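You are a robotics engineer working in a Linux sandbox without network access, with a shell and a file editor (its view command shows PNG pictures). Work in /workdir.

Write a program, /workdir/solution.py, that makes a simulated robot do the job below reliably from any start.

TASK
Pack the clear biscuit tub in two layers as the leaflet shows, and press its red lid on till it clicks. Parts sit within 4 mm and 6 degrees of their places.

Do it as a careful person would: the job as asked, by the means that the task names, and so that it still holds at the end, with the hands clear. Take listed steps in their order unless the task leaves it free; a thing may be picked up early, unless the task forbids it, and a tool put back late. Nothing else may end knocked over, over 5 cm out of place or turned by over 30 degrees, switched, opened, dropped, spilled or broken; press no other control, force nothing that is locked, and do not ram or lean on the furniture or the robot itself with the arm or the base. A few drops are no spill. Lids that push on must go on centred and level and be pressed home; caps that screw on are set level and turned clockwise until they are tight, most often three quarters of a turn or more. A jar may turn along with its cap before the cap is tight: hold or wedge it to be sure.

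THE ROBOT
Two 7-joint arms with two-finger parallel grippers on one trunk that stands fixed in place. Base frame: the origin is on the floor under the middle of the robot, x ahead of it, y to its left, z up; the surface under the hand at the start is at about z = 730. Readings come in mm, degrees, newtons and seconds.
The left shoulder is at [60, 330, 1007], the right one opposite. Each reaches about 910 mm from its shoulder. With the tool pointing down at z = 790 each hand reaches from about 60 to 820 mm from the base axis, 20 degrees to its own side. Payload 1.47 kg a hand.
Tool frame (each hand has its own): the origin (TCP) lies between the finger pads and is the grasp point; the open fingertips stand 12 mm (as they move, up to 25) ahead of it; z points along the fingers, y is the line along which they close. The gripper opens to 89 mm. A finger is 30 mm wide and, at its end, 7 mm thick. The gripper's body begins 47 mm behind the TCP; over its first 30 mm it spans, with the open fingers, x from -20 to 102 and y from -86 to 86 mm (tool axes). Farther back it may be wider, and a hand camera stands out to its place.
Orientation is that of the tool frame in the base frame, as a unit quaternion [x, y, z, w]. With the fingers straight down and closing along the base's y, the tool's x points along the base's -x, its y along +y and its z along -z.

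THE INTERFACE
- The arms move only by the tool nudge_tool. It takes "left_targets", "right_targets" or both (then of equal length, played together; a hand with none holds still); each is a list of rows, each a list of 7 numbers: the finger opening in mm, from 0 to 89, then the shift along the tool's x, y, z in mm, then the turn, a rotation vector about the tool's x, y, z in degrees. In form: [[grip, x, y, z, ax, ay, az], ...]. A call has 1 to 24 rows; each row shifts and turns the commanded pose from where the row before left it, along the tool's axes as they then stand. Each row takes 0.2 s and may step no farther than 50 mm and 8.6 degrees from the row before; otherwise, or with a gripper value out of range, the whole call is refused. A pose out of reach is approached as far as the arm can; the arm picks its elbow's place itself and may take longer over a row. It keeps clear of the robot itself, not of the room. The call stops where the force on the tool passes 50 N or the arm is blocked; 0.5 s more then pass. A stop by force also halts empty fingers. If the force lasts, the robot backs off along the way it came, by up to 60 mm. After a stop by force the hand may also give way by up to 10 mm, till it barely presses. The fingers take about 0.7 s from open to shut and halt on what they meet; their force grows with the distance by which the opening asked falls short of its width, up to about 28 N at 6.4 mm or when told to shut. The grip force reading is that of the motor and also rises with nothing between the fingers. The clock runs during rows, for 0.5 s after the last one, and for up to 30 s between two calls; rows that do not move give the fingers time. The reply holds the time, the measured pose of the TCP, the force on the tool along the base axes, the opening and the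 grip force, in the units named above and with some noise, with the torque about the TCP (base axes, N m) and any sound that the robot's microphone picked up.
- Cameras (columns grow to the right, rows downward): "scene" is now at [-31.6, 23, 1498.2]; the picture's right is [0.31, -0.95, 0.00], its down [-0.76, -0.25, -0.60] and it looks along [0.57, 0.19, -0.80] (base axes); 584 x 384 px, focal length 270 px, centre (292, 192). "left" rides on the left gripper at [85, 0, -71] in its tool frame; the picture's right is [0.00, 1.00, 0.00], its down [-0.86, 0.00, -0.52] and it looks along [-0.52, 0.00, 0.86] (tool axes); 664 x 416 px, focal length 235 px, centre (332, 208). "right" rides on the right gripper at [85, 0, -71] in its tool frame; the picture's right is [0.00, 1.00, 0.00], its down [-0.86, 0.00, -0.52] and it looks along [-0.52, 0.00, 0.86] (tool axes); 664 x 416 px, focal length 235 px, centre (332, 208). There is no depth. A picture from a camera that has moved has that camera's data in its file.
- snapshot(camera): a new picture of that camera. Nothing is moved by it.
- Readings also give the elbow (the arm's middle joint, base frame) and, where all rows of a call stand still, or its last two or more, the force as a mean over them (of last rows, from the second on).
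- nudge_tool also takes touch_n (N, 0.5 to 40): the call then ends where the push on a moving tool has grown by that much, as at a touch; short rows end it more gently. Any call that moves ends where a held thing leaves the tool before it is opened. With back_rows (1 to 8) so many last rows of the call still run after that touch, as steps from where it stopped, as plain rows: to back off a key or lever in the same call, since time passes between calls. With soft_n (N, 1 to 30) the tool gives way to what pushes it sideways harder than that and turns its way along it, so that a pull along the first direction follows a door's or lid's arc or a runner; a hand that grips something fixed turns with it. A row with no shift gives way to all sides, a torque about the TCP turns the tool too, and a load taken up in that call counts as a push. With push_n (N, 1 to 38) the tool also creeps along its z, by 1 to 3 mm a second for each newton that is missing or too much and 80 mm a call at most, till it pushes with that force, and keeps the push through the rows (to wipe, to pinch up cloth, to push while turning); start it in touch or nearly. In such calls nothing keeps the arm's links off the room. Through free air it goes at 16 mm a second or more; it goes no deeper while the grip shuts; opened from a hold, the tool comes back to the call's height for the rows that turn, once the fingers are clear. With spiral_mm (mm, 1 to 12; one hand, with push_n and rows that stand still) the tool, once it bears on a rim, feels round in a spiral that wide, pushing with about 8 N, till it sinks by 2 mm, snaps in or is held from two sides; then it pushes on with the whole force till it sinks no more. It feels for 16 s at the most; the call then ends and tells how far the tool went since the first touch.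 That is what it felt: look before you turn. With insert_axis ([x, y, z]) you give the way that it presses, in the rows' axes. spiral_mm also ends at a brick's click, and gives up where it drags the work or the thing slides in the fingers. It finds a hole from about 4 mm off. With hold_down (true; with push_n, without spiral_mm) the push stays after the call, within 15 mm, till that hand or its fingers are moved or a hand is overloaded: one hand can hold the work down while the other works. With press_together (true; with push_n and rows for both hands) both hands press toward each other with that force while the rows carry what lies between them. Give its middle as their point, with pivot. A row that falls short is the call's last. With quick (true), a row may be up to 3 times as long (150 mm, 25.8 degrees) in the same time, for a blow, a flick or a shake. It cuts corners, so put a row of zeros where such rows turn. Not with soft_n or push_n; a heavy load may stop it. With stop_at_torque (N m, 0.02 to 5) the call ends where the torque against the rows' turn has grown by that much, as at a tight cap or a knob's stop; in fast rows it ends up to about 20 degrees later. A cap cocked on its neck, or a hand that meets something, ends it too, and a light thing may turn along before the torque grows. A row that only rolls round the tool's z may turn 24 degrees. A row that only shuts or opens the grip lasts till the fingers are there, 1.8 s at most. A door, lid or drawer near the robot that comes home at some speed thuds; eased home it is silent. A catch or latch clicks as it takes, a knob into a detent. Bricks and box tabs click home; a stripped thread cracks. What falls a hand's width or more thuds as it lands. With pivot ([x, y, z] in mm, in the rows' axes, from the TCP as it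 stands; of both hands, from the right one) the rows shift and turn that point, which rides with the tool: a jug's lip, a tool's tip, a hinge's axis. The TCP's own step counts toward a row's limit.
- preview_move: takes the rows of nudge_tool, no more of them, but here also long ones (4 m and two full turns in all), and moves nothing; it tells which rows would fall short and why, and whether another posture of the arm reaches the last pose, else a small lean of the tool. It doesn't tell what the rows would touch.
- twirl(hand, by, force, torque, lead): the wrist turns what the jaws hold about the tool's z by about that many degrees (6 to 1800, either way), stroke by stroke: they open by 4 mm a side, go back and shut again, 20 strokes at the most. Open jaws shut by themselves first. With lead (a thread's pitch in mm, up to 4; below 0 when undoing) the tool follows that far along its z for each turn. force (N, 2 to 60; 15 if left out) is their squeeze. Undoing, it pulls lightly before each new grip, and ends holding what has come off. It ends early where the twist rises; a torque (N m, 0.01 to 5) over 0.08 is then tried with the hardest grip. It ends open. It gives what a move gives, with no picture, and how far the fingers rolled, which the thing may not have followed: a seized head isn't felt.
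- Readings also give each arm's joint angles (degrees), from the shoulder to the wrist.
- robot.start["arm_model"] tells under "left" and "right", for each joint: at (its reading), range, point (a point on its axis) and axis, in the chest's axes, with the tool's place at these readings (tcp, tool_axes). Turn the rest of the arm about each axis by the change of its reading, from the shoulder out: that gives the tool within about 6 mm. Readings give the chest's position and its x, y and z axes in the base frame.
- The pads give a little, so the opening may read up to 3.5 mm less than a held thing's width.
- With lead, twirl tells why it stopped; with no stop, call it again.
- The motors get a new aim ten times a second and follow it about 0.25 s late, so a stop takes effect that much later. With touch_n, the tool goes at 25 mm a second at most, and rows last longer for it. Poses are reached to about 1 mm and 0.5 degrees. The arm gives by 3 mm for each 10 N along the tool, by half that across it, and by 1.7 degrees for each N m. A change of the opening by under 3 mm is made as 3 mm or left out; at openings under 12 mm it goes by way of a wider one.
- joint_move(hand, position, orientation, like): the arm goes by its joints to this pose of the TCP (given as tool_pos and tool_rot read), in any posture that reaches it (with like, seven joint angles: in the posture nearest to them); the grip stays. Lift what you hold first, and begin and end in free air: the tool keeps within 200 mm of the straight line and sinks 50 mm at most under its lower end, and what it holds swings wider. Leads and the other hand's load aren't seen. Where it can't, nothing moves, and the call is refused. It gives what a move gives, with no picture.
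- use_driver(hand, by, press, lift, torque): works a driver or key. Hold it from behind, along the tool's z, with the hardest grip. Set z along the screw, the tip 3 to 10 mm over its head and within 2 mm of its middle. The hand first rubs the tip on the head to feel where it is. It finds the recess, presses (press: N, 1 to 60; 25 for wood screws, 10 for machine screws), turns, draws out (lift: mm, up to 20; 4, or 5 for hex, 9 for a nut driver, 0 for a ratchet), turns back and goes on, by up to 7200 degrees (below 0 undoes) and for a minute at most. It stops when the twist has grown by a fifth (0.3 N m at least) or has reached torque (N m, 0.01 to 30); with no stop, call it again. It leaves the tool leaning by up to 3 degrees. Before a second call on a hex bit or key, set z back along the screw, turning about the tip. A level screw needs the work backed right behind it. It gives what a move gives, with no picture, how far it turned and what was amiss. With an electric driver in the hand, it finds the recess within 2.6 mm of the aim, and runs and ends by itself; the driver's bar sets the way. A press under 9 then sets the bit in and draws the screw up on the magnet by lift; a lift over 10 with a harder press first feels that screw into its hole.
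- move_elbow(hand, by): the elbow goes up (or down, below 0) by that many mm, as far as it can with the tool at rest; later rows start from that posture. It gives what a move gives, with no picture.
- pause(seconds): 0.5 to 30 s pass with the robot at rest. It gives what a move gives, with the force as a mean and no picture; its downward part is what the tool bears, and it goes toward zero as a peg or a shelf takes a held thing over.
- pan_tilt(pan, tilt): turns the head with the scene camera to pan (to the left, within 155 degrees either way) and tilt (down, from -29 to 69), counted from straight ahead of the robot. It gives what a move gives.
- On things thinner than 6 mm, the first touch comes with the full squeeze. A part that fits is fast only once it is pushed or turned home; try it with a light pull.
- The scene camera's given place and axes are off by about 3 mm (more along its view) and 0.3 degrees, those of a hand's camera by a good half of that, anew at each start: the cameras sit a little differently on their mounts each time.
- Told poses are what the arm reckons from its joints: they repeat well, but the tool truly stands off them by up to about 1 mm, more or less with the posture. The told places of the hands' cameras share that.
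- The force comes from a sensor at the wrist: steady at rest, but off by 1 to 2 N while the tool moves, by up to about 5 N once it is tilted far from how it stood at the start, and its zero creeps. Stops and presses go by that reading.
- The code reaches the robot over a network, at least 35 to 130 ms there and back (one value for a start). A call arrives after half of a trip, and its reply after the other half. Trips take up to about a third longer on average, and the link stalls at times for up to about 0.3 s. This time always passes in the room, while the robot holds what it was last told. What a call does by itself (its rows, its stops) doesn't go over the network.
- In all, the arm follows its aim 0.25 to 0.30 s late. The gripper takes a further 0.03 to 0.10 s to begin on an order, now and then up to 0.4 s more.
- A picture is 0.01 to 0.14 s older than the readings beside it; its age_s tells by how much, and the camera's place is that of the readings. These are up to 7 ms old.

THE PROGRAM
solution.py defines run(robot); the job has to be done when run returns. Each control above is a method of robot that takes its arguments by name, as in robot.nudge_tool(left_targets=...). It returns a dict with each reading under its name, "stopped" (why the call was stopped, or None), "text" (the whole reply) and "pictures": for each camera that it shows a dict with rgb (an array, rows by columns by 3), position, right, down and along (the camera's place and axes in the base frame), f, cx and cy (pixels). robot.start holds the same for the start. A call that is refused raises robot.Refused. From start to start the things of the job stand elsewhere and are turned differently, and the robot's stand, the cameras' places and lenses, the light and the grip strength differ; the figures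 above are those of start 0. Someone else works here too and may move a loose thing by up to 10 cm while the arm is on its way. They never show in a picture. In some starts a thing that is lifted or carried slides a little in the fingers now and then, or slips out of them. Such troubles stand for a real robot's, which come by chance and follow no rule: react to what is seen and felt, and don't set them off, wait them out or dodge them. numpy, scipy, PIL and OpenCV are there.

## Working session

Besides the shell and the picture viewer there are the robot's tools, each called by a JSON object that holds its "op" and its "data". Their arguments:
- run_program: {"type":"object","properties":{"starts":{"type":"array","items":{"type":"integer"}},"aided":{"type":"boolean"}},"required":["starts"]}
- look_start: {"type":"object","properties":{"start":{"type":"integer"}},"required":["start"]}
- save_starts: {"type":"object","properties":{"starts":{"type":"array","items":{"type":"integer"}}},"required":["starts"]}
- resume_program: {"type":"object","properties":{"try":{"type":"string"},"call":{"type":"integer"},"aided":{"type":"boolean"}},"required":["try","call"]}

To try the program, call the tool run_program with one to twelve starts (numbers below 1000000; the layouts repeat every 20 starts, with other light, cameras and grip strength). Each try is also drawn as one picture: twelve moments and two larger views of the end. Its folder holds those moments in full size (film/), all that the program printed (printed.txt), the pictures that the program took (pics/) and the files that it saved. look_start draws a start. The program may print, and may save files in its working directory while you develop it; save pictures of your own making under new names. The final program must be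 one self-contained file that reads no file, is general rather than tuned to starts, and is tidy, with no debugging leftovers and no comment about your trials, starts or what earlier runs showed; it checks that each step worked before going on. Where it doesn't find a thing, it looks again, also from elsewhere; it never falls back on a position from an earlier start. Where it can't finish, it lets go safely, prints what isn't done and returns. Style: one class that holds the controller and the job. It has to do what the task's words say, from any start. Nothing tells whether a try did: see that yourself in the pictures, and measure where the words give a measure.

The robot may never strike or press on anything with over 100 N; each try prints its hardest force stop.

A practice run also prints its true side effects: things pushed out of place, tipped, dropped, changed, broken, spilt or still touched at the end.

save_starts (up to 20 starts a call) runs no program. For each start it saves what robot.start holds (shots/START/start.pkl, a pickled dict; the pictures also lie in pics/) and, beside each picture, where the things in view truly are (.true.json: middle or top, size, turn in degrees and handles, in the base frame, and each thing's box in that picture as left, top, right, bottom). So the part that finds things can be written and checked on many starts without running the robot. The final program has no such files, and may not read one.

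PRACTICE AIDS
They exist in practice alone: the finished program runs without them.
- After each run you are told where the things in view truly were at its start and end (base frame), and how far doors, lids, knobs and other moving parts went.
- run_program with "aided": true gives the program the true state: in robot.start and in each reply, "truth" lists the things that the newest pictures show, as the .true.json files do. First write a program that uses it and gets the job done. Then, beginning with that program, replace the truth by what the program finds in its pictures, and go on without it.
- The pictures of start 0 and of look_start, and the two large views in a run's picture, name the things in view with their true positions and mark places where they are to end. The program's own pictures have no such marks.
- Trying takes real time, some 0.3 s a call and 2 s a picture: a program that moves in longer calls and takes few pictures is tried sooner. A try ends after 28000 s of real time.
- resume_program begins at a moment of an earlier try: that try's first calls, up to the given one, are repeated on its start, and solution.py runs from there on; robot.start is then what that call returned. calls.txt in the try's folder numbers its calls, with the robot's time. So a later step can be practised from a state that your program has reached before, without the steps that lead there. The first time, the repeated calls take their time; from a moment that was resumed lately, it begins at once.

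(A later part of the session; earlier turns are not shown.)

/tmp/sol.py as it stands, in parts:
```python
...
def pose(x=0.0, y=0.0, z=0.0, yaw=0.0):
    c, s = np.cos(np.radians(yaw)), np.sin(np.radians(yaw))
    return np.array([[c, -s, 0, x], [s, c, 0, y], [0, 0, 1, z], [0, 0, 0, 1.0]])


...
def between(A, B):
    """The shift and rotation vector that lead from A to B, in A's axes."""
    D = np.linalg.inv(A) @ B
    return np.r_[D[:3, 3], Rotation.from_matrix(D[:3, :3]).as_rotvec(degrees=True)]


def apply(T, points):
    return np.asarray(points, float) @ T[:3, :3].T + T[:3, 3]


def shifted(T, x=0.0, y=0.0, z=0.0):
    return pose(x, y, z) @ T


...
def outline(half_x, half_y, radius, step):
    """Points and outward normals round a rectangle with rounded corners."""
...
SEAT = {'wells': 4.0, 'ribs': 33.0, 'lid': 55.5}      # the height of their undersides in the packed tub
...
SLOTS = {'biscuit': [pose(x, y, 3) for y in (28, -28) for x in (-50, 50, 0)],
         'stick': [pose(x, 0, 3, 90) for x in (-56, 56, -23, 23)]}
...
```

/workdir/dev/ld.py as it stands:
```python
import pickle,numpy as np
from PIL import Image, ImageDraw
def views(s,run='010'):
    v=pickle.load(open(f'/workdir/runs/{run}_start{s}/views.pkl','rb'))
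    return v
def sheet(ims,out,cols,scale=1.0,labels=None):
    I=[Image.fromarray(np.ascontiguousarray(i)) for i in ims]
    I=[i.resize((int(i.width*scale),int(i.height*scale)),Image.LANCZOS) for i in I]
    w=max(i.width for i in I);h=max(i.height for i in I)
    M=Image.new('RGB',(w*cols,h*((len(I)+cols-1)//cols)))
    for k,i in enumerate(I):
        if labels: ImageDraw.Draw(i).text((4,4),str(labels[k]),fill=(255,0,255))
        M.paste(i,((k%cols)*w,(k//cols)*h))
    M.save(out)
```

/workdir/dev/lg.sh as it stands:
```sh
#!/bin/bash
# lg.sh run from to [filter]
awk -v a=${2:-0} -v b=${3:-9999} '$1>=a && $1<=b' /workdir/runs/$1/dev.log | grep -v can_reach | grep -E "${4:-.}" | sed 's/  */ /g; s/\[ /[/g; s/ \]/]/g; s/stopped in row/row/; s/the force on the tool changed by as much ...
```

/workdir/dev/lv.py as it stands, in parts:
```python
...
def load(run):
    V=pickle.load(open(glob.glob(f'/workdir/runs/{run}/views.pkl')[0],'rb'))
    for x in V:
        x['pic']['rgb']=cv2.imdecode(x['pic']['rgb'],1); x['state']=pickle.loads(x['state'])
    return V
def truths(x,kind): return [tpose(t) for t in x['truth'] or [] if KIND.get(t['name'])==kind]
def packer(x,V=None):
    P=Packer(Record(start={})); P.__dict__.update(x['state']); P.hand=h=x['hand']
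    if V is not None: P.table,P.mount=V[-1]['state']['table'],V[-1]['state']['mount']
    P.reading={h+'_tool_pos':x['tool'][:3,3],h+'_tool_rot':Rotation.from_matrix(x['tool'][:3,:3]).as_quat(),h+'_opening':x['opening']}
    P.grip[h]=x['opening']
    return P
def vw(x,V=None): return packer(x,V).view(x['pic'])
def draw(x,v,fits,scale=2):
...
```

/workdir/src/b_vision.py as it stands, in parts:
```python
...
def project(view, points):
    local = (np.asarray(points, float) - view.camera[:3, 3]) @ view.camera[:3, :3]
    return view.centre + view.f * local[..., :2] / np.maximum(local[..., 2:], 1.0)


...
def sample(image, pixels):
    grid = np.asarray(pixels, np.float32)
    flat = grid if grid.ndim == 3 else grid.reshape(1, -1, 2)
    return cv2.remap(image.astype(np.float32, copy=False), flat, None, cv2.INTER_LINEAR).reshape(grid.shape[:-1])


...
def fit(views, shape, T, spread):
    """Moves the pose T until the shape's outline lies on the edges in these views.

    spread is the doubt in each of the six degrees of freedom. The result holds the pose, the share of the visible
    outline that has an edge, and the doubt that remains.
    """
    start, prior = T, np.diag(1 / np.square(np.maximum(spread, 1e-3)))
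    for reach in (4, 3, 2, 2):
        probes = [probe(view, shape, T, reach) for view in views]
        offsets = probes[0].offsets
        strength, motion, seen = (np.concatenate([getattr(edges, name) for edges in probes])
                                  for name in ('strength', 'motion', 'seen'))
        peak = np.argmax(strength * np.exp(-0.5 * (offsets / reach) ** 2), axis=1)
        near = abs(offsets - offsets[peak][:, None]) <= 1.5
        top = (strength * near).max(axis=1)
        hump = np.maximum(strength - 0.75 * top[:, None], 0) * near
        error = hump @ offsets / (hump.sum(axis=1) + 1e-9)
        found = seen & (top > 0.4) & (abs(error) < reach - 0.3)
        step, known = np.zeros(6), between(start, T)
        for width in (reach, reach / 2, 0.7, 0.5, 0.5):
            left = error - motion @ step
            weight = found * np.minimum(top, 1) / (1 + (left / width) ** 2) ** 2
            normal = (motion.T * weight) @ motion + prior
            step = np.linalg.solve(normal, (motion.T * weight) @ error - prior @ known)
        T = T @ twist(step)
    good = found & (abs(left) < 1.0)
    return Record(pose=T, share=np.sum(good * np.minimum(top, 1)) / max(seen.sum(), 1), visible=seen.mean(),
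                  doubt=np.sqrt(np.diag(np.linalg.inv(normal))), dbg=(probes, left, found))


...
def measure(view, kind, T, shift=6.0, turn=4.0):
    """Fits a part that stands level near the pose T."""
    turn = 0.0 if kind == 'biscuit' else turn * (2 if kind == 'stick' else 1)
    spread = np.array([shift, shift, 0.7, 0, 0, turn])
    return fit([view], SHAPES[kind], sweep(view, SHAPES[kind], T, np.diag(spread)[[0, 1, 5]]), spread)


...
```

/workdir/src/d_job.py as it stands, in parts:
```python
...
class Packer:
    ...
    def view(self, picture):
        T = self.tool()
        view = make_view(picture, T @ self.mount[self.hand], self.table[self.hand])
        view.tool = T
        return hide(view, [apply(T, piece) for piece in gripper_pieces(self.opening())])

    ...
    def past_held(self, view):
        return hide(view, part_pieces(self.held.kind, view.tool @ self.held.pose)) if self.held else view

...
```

View /tmp/m.png

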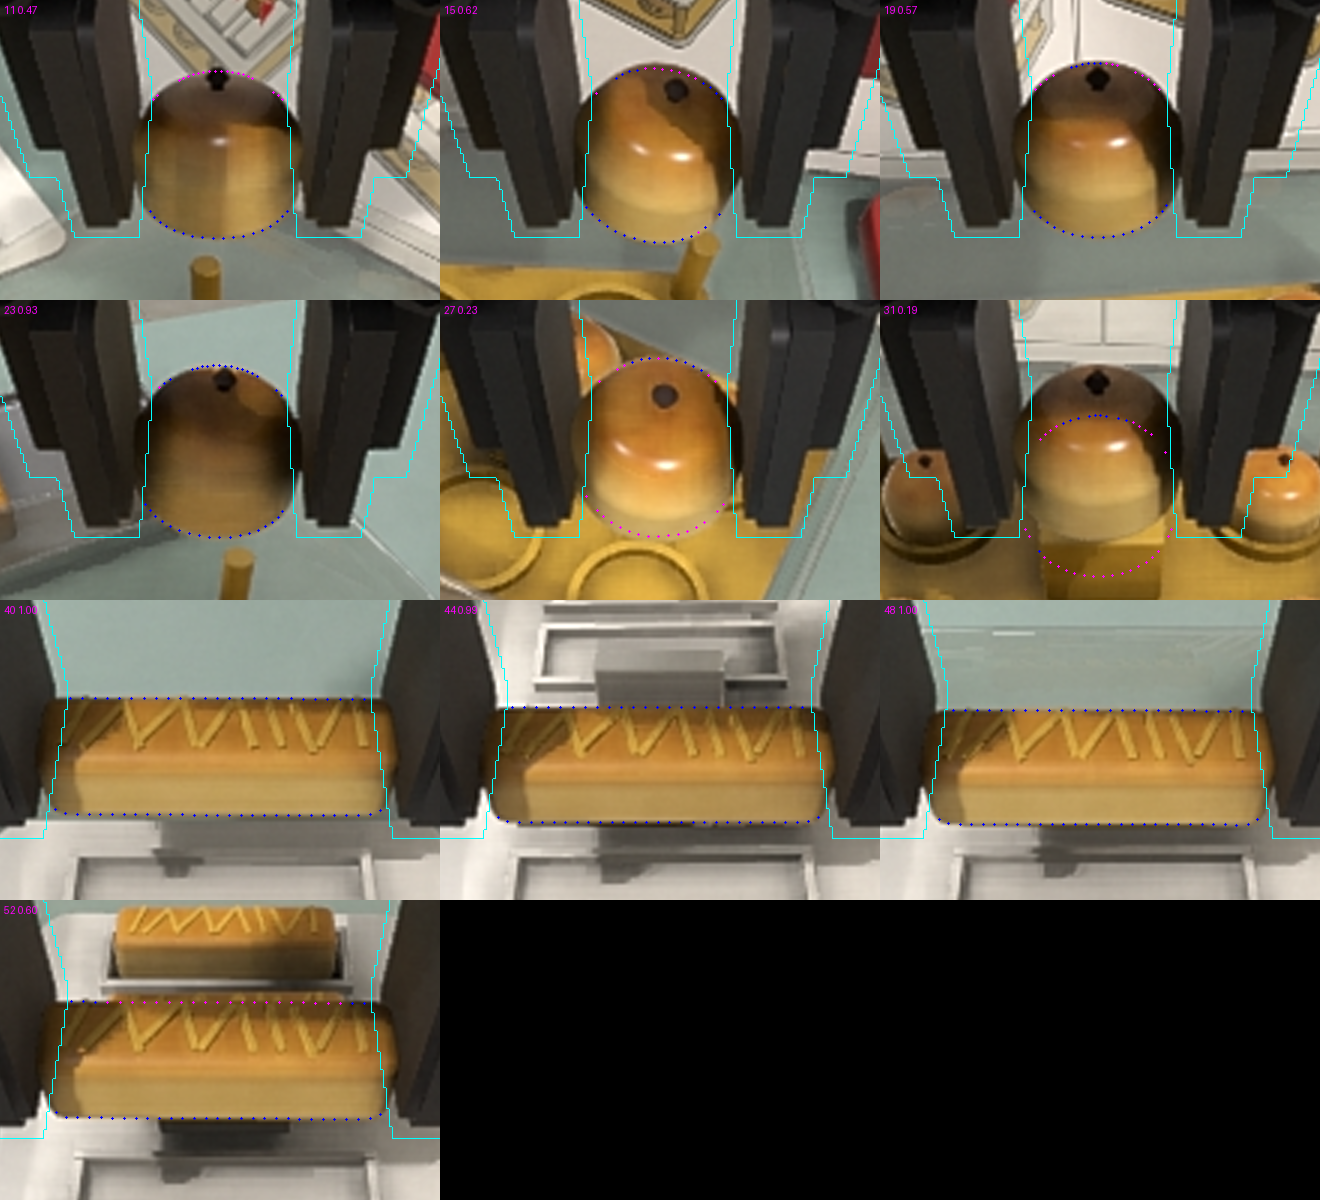

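```bash
cd /workdir; cat > dev/t_chroma.py <<'E'
exec(open('/workdir/dev/lv.py').read().split("if __name__")[0])
ims=[]
for run,i in (('021_start2',24),('021_start11',28),('021_start7',26),('021_start9',32)):
    V=load(run); 
    while not (V[i]['state']['held'] is None and 'put' in V[i]['where']): i-=1
    x=V[i]; v=vw(x); W=x['state']['placed']['wells']; c=project(v,W[:3,3]).astype(int)
    cr=lambda a:np.ascontiguousarray(np.pad(a,((200,200),(200,200))+((0,0),)*(a.ndim-2))[c[1]+200-110:c[1]+200+110,c[0]+200-165:c[0]+200+165][::-1,::-1])
    g=lambda a,lo,hi:cv2.applyColorMap(np.clip((a-lo)/(hi-lo)*255,0,255).astype(np.uint8),cv2.COLORMAP_JET)[...,::-1]
    ims+=[cr(x['pic']['rgb']),cr(g(v.warm,0.2,0.8)),cr(g(v.blue,-1.5,0)),cr(g(v.warm+0.4*v.blue,-0.3,0.4))]
sheet(ims,'/tmp/m.png',4,1,None)
E
python3 dev/t_chroma.py
```

```text
(no output)
```

View /tmp/m.png

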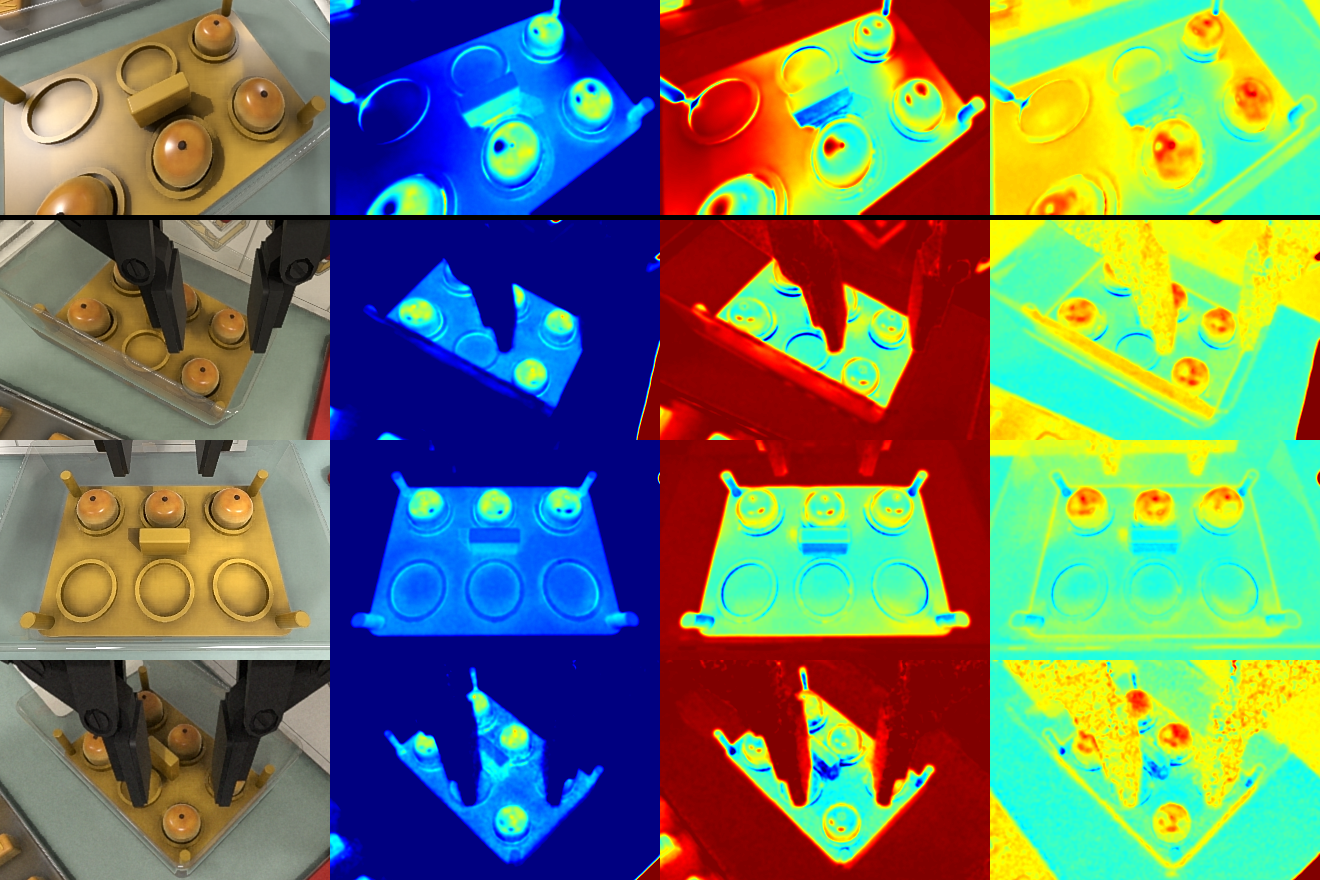

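```bash
cd /workdir; cat >> src/b_vision.py <<'E'


def cloves(view, T, half):
    """The dark cloves that mark upright biscuits standing in the plane of T, within half of its origin: their places there."""
    xs, ys = (np.arange(-h - 5, h + 5.1, 0.5) for h in half)
    plan = np.stack(np.meshgrid(xs, ys, 21.0, indexing='ij'), axis=-1)[:, :, 0]
    pixels = project(view, apply(T, plan))
    light, warm, seen = (cv2.blur(sample(layer, pixels), (3, 3)) for layer in (view.channels['bright'], view.warm, view.seen))
    ring = np.round(9 * outline(1, 1, 1, 0.5)[0][:, :2]).astype(int)
    around = [np.array([np.roll(layer, step, axis=(0, 1)) for step in ring]) for layer in (light, warm)]
    dot = (np.percentile(around[0], 20, axis=0) - light) * (np.median(around[1], axis=0) > 0.3) * (seen > 0.99)
    peaks = (dot == cv2.dilate(dot, np.ones((25, 25), np.uint8))) & (dot > 0.1) & np.all(abs(plan[..., :2]) <= half, axis=-1)
    return plan[peaks][:, :2], dot[peaks], np.median(around[1], axis=0)[peaks]
E
cat > dev/t_clove.py <<'E'
exec(open('/workdir/dev/lv.py').read().split("if __name__")[0])
pos=[];neg=[];miss=[]
for run in sys.argv[1:]:
  for run in sorted(glob.glob('/workdir/runs/'+run)):
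    run=run.split('/')[-1]; V=load(run)
    for i,x in enumerate(V):
        st=x['state']
        if 'wells' not in st['placed'] or 'ribs' in st['placed'] or 'put' not in x['where'] or st['held']: continue
        v=vw(x); W=st['placed']['wells']@pose(z=3)
        P,d,w=cloves(v,W,(75,50))
        tr=[apply(np.linalg.inv(W),T[:3,3])[:2] for T in truths(x,'biscuit')]+[SLOTS['biscuit'][k][:2,3] for k in st['filled']['biscuit']]
        for p,dd,ww in zip(P,d,w):
            e=min([np.linalg.norm(p-t) for t in tr],default=99)
            if e<5: pos.append((dd,ww,min(np.linalg.norm(p-s[:2,3]) for s in SLOTS['biscuit'])))
            elif e>0: neg.append((dd,ww,e))
        for k in st['filled']['biscuit']:
            s=SLOTS['biscuit'][k]
            if sample(v.seen,project(v,apply(W@s,[(0,0,21)])))[0]>0.99 and not any(np.linalg.norm(p-s[:2,3])<5 for p in P): miss.append((run,i,k))
pos,neg=np.array(pos),np.array(neg)
print(len(pos),np.percentile(pos,(0,2,10,50,90,100),axis=0)); print(len(neg),neg[np.argsort(-neg[:,0])[:15]]); print(miss)
E
python3 dev/t_clove.py '021_*' '017_*' '018_*'
```

```text
175 [[0.55 0.34 0.  ]
 [0.75 0.45 0.  ]
 [0.83 0.48 0.5 ]
 [0.93 0.5  1.5 ]
 [1.1  0.52 2.64]
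 [1.35 0.54 3.81]]
1999 [[ 1.72  0.37 17.89]
 [ 1.67  0.34 16.76]
 [ 1.53  0.34 15.89]
 [ 1.5   0.33 19.16]
 [ 1.47  0.31 18.38]
 [ 1.47  0.36 15.52]
 [ 1.45  0.35 19.16]
 [ 1.42  0.37 16.79]
 [ 1.37  0.36 17.68]
 [ 1.34  0.38 20.72]
 [ 1.33  0.38 19.53]
 [ 1.32  0.36 19.45]
 [ 1.32  0.38 17.54]
 [ 1.31  0.31 20.  ]
 [ 1.31  0.37 16.62]]
[]
```

```bash
cd /workdir; python3 - <<'E'
p='src/b_vision.py'; s=open(p).read()
s=s.replace("def cloves(view, T, half):","def cloves(view, T, half, top=21.0, pc=0):").replace("np.meshgrid(xs, ys, 21.0,","np.meshgrid(xs, ys, top,").replace("np.percentile(around[0], 20, axis=0)","np.percentile(around[0], pc, axis=0)")
open(p,'w').write(s)
E
cat > dev/t_clove.py <<'E'
exec(open('/workdir/dev/lv.py').read().split("if __name__")[0])
D=[]
for run in sys.argv[1:]:
  for run in sorted(glob.glob('/workdir/runs/'+run)):
    run=run.split('/')[-1]; V=load(run)
    for i,x in enumerate(V):
        st=x['state']
        if 'wells' not in st['placed'] or 'ribs' in st['placed'] or 'put' not in x['where'] or st['held']: continue
        D.append((run,i,x,vw(x)))
for top,pc in ((20,0),(21,0),(22,0),(21,8)):
  pos=[];neg=[];miss=[];tp=[]
  for run,i,x,v in D:
        st=x['state']; W=st['placed']['wells']@pose(z=3)
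        P,d,w=cloves(v,W,(75,50),top,pc)
        tt=[apply(np.linalg.inv(W),T[:3,3])[:2] for T in truths(x,'biscuit')]
        tr=tt+[SLOTS['biscuit'][k][:2,3] for k in st['filled']['biscuit']]
        for p,dd,ww in zip(P,d,w):
            e=min([np.linalg.norm(p-t) for t in tr],default=99); e2=min([np.linalg.norm(p-t) for t in tt],default=99)
            if e2<5: tp.append((e2,min(np.linalg.norm(t-s[:2,3]) for s in SLOTS['biscuit'] for t in tt if np.linalg.norm(p-t)<5)))
            if e<5: pos.append((dd,ww,min(np.linalg.norm(p-s[:2,3]) for s in SLOTS['biscuit'])))
            elif e>0: neg.append((dd,ww,e))
        for k in st['filled']['biscuit']:
            s=SLOTS['biscuit'][k]
            if sample(v.seen,project(v,apply(W@s,[(0,0,21)])))[0]>0.99 and not any(np.linalg.norm(p-s[:2,3])<5 for p in P): miss.append((run,i,k))
  pos,neg=np.array(pos),np.array(neg)
  print(top,pc,len(pos),np.percentile(pos,(0,2,10,50,90,100),axis=0).T,'err,trueoff',np.percentile(tp,(50,90,100),axis=0).T); n=neg[neg[:,1]>0.4]; print(len(neg),np.sort(neg[:,0])[-8:],n[np.argsort(-n[:,0])[:6]].T); print(miss)
E
python3 dev/t_clove.py '021_*' '017_*' '018_*'
```

```text
20 0 175 [[0.49 0.71 0.78 0.9  1.07 1.29]
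 [0.32 0.45 0.48 0.51 0.52 0.55]
 [0.   0.5  1.   2.   3.5  4.47]] err,trueoff [[1.63 2.55 3.78]
 [1.23 2.15 4.13]]
1882 [1.01 1.02 1.03 1.09 1.11 1.12 1.17 1.25] [[ 0.51  0.5   0.5   0.48  0.36  0.36]
 [ 0.4   0.41  0.43  0.45  0.42  0.46]
 [23.85 24.38 14.56 40.03 15.51 15.66]]
[]
21 0 175 [[0.48 0.71 0.79 0.9  1.06 1.29]
 [0.34 0.45 0.48 0.5  0.52 0.55]
 [0.   0.5  0.5  1.5  2.69 3.81]] err,trueoff [[1.05 1.78 3.22]
 [1.23 2.15 4.13]]
1858 [0.95 0.96 1.01 1.01 1.06 1.1  1.1  1.12] [[ 0.59  0.55  0.52  0.43  0.41  0.35]
 [ 0.45  0.41  0.4   0.43  0.46  0.43]
 [39.39 25.04 24.55 13.95 15.4  15.13]]
[]
22 0 175 [[0.48 0.71 0.78 0.89 1.06 1.3 ]
 [0.32 0.45 0.48 0.5  0.52 0.55]
 [0.   0.   0.5  1.12 2.24 3.2 ]] err,trueoff [[0.83 1.55 2.9 ]
 [1.23 2.15 4.13]]
1819 [0.99 0.99 1.   1.03 1.07 1.12 1.15 1.31] [[ 0.57  0.51  0.46  0.38  0.36  0.36]
 [ 0.41  0.41  0.45  0.44  0.46  0.43]
 [25.71 25.24 40.64 16.92 14.81 15.  ]]
[]
21 8 175 [[0.54 0.74 0.81 0.91 1.07 1.33]
 [0.34 0.45 0.48 0.5  0.52 0.55]
 [0.   0.   0.5  1.5  2.69 3.81]] err,trueoff [[1.03 1.83 3.22]
 [1.23 2.15 4.13]]
1992 [1.22 1.23 1.26 1.3  1.33 1.37 1.43 1.46] [[ 0.75  0.6   0.58  0.58  0.55  0.54]
 [ 0.41  0.45  0.41  0.41  0.44  0.43]
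 [25.06 39.39 15.44 16.56 17.01 14.23]]
[]
```

```bash
cd /workdir; python3 - <<'E'
p='src/b_vision.py'; s=open(p).read()
s=s[:s.index("def cloves(")]+'''def cloves(view, T, half):
    """Where upright biscuits stand in the plane of T, within half of its origin, going by the dark clove on top of each."""
    xs, ys = (np.arange(-h - 5, h + 5.1, 0.5) for h in half)
    plan = np.stack(np.meshgrid(xs, ys, 22.0, indexing='ij'), axis=-1)[:, :, 0]
    pixels = project(view, apply(T, plan))
    light, warm, seen = (cv2.blur(sample(layer, pixels), (3, 3)) for layer in (view.channels['bright'], view.warm, view.seen))
    ring = np.round(9 * outline(1, 1, 1, 0.5)[0][:, :2]).astype(int)
    light_round, warm_round = (np.array([np.roll(layer, step, axis=(0, 1)) for step in ring]) for layer in (light, warm))
    dot = (light_round.min(axis=0) - light) * np.clip(np.median(warm_round, axis=0) / 0.25 - 0.8, 0, 1) * (seen > 0.99)
    peaks = (dot == cv2.dilate(dot, np.ones((25, 25), np.uint8))) & (dot > 0.25) & np.all(abs(plan[..., :2]) <= half, axis=-1)
    return sorted((Record(pose=T @ pose(*plan[i, j, :2]), share=dot[i, j]) for i, j in np.argwhere(peaks)),
                  key=lambda result: -result.share)
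'''
open(p,'w').write(s)
E
cat > dev/t_base.py <<'E'
exec(open('/workdir/dev/lv.py').read().split("if __name__")[0])
from collections import defaultdict
R=defaultdict(list)
for run in sys.argv[1:]:
  for run in sorted(glob.glob('/workdir/runs/'+run)):
    run=run.split('/')[-1]; V=load(run)
    for i,x in enumerate(V):
        st=x['state']
        if 'put' not in x['where'] or 'enter' in x['where']: continue
        P=packer(x); v=P.past_held(vw(x)); h=st['held']
        top='tub' if h and h.kind in SEAT else list(st['placed'])[-1]
        r=measure(v,top,st['placed'][top],4,2)
        t=truths(x,top); e=np.linalg.norm((r.pose-t[0])[:2,3]) if t else np.nan
        fake=max(measure(v,top,shifted(st['placed'][top],*d),4,2).share for d in ((30,0),(0,30),(-25,25),(0,-50),(-60,0)))
        R[top,h.kind if h else None].append((r.share,r.visible,r.doubt[:2].max(),e,fake,run[-8:],i))
for k,L in R.items():
    A=np.array([l[:5] for l in L]); print(k,len(A),'share',np.percentile(A[:,0],(0,10,50)),'vis',np.percentile(A[:,1],(0,10,50)),'dbt',np.percentile(A[:,2],(50,90,100)),'err',np.nanpercentile(A[:,3],(50,90,100)),'fake',np.percentile(A[:,4],(50,90,100)))
    print('    ',[(l[5],l[6],round(l[0],2),round(l[1],2),round(l[2],1),round(l[3],1)) for l in L if l[0]<0.55 or l[1]<0.3 or l[2]>1 or l[3]>2.2][:10])
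E
python3 dev/t_base.py '021_*' '017_*' '018_*' | sed 's/np.float64//g'
```

```text
('tub', 'wells') 13 share [0.61 0.66 0.81] vis [0.62 0.62 0.63] dbt [0.19 0.28 0.29] err [0.68 1.25 1.63] fake [0.75 0.8  0.81]
     []
('wells', None) 81 share [0.61 0.68 0.91] vis [0.65 0.69 0.82] dbt [0.11 0.19 0.27] err [0.66 1.24 2.07] fake [0.48 0.7  0.75]
     []
('wells', 'biscuit') 68 share [0.6  0.69 0.9 ] vis [0.57 0.68 0.75] dbt [0.11 0.19 0.25] err [0.63 1.31 3.48] fake [0.48 0.78 0.86]
     [('_start11', 15, (0.82), (0.75), (0.2), (3.5))]
('tub', 'ribs') 10 share [0.7  0.71 0.79] vis [0.54 0.57 0.63] dbt [0.15 0.17 0.2 ] err [0.73 1.17 1.51] fake [0.58 0.64 0.66]
     []
('ribs', None) 48 share [0.75 0.8  0.85] vis [0.62 0.63 0.68] dbt [0.15 0.24 0.27] err [0.82 1.39 1.69] fake [0.5  0.81 0.82]
     []
('ribs', 'stick') 38 share [0.75 0.79 0.81] vis [0.47 0.49 0.63] dbt [0.17 2.63 2.68] err [0.95 1.59 3.91] fake [0.66 0.95 0.95]
     [('_start11', 40, (1.0), (0.49), (2.6), (1.1)), ('1_start2', 40, (1.0), (0.48), (2.6), (0.6)), ('1_start5', 45, (1.0), (0.48), (2.7), (0.9)), ('1_start6', 43, (0.78), (0.64), (0.5), (3.9)), ('1_start7', 43, (0.8), (0.6), (0.7), (3.6)), ('7_start0', 39, (1.0), (0.48), (2.6), (0.7)), ('7_start1', 39, (1.0), (0.51), (1.5), (2.7)), ('7_start3', 40, (1.0), (0.49), (1.2), (0.4)), ('8_start4', 39, (1.0), (0.47), (2.7), (1.6))]
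('tub', 'lid') 6 share [0.66 0.72 0.84] vis [0.45 0.53 0.62] dbt [0.15 0.18 0.2 ] err [0.63 1.16 1.25] fake [0.55 0.64 0.65]
     []
('lid', None) 6 share [0.9  0.91 0.93] vis [0.82 0.83 0.85] dbt [0.09 0.1  0.1 ] err [0.97 1.87 1.95] fake [0.45 0.46 0.46]
     []
```

```bash
cd /workdir; python3 - <<'E'
p='src/b_vision.py'; s=open(p).read()
s=s.replace("""        strength, motion, seen = (np.concatenate([getattr(edges, name) for edges in probes])
                                  for name in ('strength', 'motion', 'seen'))""","""        strength, motion, seen, normals = (np.concatenate([getattr(edges, name) for edges in probes])
                                           for name in ('strength', 'motion', 'seen', 'normals'))""")
s=s.replace("""    good = found & (abs(left) < 1.0)
    return Record(pose=T, share=np.sum(good * np.minimum(top, 1)) / max(seen.sum(), 1), visible=seen.mean(),
""","""    good, facing = found * (abs(left) < 1.0) * np.minimum(top, 1), normals[:, :2] ** 2
    return Record(pose=T, share=good.sum() / max(seen.sum(), 1), both=min(good @ facing / np.maximum(seen @ facing, 8)), visible=seen.mean(),
""")
open(p,'w').write(s)
p='dev/t_base.py'; s=open(p).read()
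s=s.replace("4,2).share for","4,2).both for").replace("(r.share,r.visible","(r.both,r.visible").replace("l[0]<0.55","l[0]<0.5")
open(p,'w').write(s)
E
python3 dev/t_base.py '021_*' '017_*' '018_*' | sed 's/np.float64//g'
```

```text
('tub', 'wells') 13 share [0.51 0.56 0.71] vis [0.62 0.62 0.63] dbt [0.19 0.28 0.29] err [0.68 1.25 1.63] fake [0.14 0.37 0.55]
     []
('wells', None) 81 share [0.47 0.57 0.88] vis [0.65 0.69 0.82] dbt [0.11 0.19 0.27] err [0.66 1.24 2.07] fake [0.13 0.62 0.71]
     [('_start11', 28, (0.49), (0.71), (0.3), (0.6)), ('1_start6', 32, (0.49), (0.83), (0.2), (0.7)), ('7_start3', 32, (0.47), (0.83), (0.2), (0.6))]
('wells', 'biscuit') 68 share [0.36 0.55 0.87] vis [0.57 0.68 0.75] dbt [0.11 0.19 0.25] err [0.63 1.31 3.48] fake [0.13 0.69 0.83]
     [('_start11', 15, (0.68), (0.75), (0.2), (3.5)), ('_start11', 27, (0.36), (0.57), (0.2), (0.9)), ('7_start3', 31, (0.46), (0.75), (0.2), (0.6))]
('tub', 'ribs') 10 share [0.62 0.64 0.74] vis [0.54 0.57 0.63] dbt [0.15 0.17 0.2 ] err [0.73 1.17 1.51] fake [0.4  0.62 0.63]
     []
('ribs', None) 48 share [0.59 0.65 0.7 ] vis [0.62 0.63 0.68] dbt [0.15 0.24 0.27] err [0.82 1.39 1.69] fake [0.33 0.6  0.63]
     []
('ribs', 'stick') 38 share [0.01 0.01 0.68] vis [0.47 0.49 0.63] dbt [0.17 2.63 2.68] err [0.95 1.59 3.91] fake [0.55 0.9  0.91]
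     [('_start11', 40, (0.01), (0.49), (2.6), (1.1)), ('1_start2', 40, (0.01), (0.48), (2.6), (0.6)), ('1_start5', 45, (0.01), (0.48), (2.7), (0.9)), ('1_start6', 43, (0.17), (0.64), (0.5), (3.9)), ('1_start7', 43, (0.08), (0.6), (0.7), (3.6)), ('1_start9', 41, (0.42), (0.52), (0.5), (1.2)), ('7_start0', 39, (0.01), (0.48), (2.6), (0.7)), ('7_start1', 39, (0.06), (0.51), (1.5), (2.7)), ('7_start3', 40, (0.06), (0.49), (1.2), (0.4)), ('8_start4', 39, (0.01), (0.47), (2.7), (1.6))]
('tub', 'lid') 6 share [0.58 0.66 0.82] vis [0.45 0.53 0.62] dbt [0.15 0.18 0.2 ] err [0.63 1.16 1.25] fake [0.36 0.5  0.53]
     []
('lid', None) 6 share [0.89 0.89 0.91] vis [0.82 0.83 0.85] dbt [0.09 0.1  0.1 ] err [0.97 1.87 1.95] fake [0.03 0.05 0.05]
     []
```

```bash
cd /workdir; dev/lg.sh 021_start11 47 65 | cut -c1-150; cat > /tmp/t1.py <<'E'
exec(open('/workdir/dev/lv.py').read().split("if __name__")[0])
ims=[]
for run,i,top in (('021_start11',15,'wells'),('021_start6',43,'ribs')):
    V=load(run); x=V[i]; P=packer(x); v=P.past_held(vw(x)); r=measure(v,top,x['state']['placed'][top],4,2)
    ims.append(draw(x,v,[r],2)[100:,200:1128])
sheet(ims,'/tmp/m.png',2,0.8,None)
E
python3 /tmp/t1.py
```

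```text
47 choose_plan == biscuit [643.4 -46.3 734.] left w28 take [85. -15. 0.] put [130.5 -15. 0.] cost 10.0 q [-15 62 50 63 -60 67 -109]
49 snap 13 l [642.9 -40. 833.2] [84.6 -14.9 0.]
49 fit biscuit 1 [641.4 -47.1 733.8] y0.0 t0.0 sh 1.00 vis 1.00 dbt 0.30 ERR [-0.6 -0.1 -0.2] tilt 0
50 align [-0.3 -0.4 -0.2 -0.1 0.1 0.2]
51 snap 14 l [641.5 -41.7 787.2] [85.2 -14.9 -0.1]
51 fit biscuit 2 [641.5 -46.7 732.3] y0.0 t0.0 sh 0.96 vis 1.00 dbt 0.36 ERR [-0.5 0.3 -1.7] tilt 0
51 fit biscuit 1 [641.6 -47.4 733.7] y0.0 t0.0 sh 0.89 vis 1.00 dbt 0.32 ERR [-0.4 -0.4 -0.3] tilt 0
55 align [-0.2 0.2 -0.2 -0. 0. 0.1]
56 lower h 0.7 xy [0.4 0.3] F [-0.1, -0.1, 0.1] M [0.02, -0.01, 0.0]
57 set_grip 25.0 -> 28.9 9.6
59 snap 15 l [765.8 136.4 835.5] [130.7 -14.9 0.1]
59 fit biscuit 1 [769.5 132. 813.1] y130.6 t0.2 sh 0.02 vis 0.62 dbt 0.58 ERR [-0.5 0. 6.1] tilt 0
59 see_held [-2.1 0. 30.]
59 fit wells 1 [744.1 187. 732.3] y-94.2 t0.0 sh 0.82 vis 0.75 dbt 0.19 ERR [-1.9 3. -1.7] 0.8 tilt 0
60 align [0.1 -0.1 -0.4 0.2 0.1 -0.2]
61 ! [764.5 139.3 768.5] F [-0.2, -0.3, 0.4] M [-0.02, -0.02, 0.02] open 28.9 row 18 (left hand): touch
61 lower h 3.7 xy [-0.1 -0.1] F [-0.2, -0.3, 0.4] M [-0.02, -0.02, 0.02]
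62 set_grip 33.5 -> 33.5 0.0
64 snap 16 l [764.9 139.6 833.9] [130.9 -15. -0.3]
64 fit wells 1 [744.3 185.2 731.9] y-94.4 t0.0 sh 0.89 vis 0.74 dbt 0.18 ERR [-1.7 1.2 -2.1] 0.6 tilt 0
65 choose_plan == biscuit [585. 15. 733.9] left w28 take [-0. 10. 0.] put [0.6 10. 0.] cost 2.0 q [-12 62 46 64 -37 56 -21]
```

View /tmp/m.png

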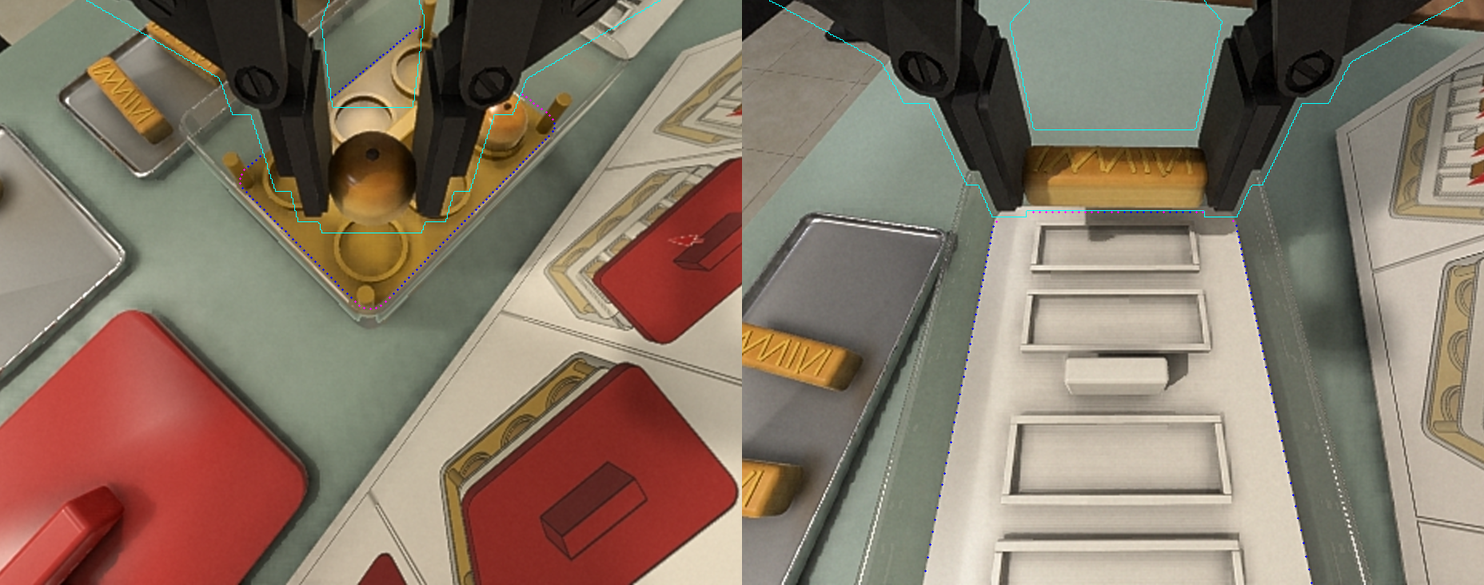

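```bash
cd /workdir; cp -r src src_v1; cat > dev/t_shows.py <<'E'
exec(open('/workdir/dev/lv.py').read().split("if __name__")[0])
L=[];N=[]
for run in sys.argv[1:]:
  for run in sorted(glob.glob('/workdir/runs/'+run)):
    run=run.split('/')[-1]; V=load(run)
    for i,x in enumerate(V):
        st=x['state']
        if 'put' not in x['where'] or st['held'] or 'ribs' not in st['placed'] or 'lid' in st['placed']: continue
        v=vw(x); T=st['placed']['ribs'].copy(); T[2,3]=763; T=measure(v,'ribs',T,4,2).pose; T[2,3]=763
        for k,s in enumerate(SLOTS['stick']):
            r=measure(v,'stick',T@s,4,3); e=between(T@s,r.pose)
            if k in st['filled']['stick']: L.append((r.share,r.both,r.visible,r.doubt[:2].max(),e[0],e[1],e[2],e[5]))
            else: N.append((r.share,r.both))
print(len(L)); print(np.percentile(L,(0,3,10,50,90,97,100),axis=0).T); print(np.max(N,axis=0))
E
python3 dev/t_shows.py '021_*' '017_*' '018_*'; cat /tmp/t11.py | head -50
```

```text
93
[[ 0.49  0.56  0.57  0.79  0.99  1.    1.  ]
 [ 0.46  0.49  0.5   0.74  0.98  1.    1.  ]
 [ 1.    1.    1.    1.    1.    1.    1.  ]
 [ 0.13  0.15  0.2   0.37  0.89  1.05  1.09]
 [-1.39 -1.14 -0.63 -0.12  0.65  1.02  1.11]
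 [-1.48 -1.01 -0.85  0.15  1.69  2.21  3.9 ]
 [-0.29 -0.25 -0.11  0.24  0.67  0.8   1.07]
 [-1.11 -0.57 -0.34  0.18  0.77  1.06  1.43]]
[0.12 0.09]
exec(open('/workdir/dev/t_fit.py').read()); exec(open('/workdir/src/c_plan.py').read())
import json,glob,time
print(len(gripper_cloud(33.0)),{k:len(v) for k,v in GRASPS.items()})
def layout(s):
    th={}
    for f in glob.glob(f'/workdir/shots/{s}/pics/*.true.json'):
        j=json.load(open(f)); j=j if isinstance(j,list) else j.get('things',j)
        for t in j:
            if t['name'] in NM: th[t['name'],tuple(t['centre'])]=t
    return [(NM[t['name']],pose(*t['centre'][:2],t['centre'][2]-t['size'][2]/2,t['yaw']+(90 if NM[t['name']]=='stick' else 0))) for t in th.values()]
NM={'biscuit tub':'tub','well insert':'wells','ribbed insert':'ribs','tub lid':'lid','pineapple biscuit':'biscuit','cheese stick':'stick'}
import sys
for s in map(int,sys.argv[1:]):
    L=layout(s); tub=[T for k,T in L if k=='tub'][0]; tub=pose(*tub[:3,3],wrap(yaw_of(tub)+90,180)-90); wall=rear('tub',tub)+8; out=f'{s}:'; t0=time.time()
    for kind in('wells','biscuit','ribs','stick','lid'):
        tg=[tub@pose(z=SEAT[kind])] if kind in SEAT else [tub@pose(z=SEAT[LAYER[kind]])@S for S in SLOTS[kind]]
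        src=sorted([T for k,T in L if k==kind],key=lambda T:np.linalg.norm(T[:2,3]-tub[:2,3])); out+=' '+kind
        for S,T in zip(src,tg):
            L=[(k,X) for k,X in L if X is not S]
            P=plan_transfers(kind,S,T,L,wall,{'left':0,'right':0}); L.append((kind,T))
            if not P: out+=' NONE'; continue
            p=P[0]; G=T@p.put@p.grasp.pose; p.room=clearance(apply(G,gripper_cloud(p.grasp.loose))[None],L[:-1],wall)[0]; a=hand_angles(G); out+=f" {p.hand[0]}{p.grasp.width:.0f}({a[0]:.0f},{a[1]:.0f},{a[2]:.0f})r{min(p.room,9):.1f}c{p.cost:.0f}"
    print(out,round(time.time()-t0))
```

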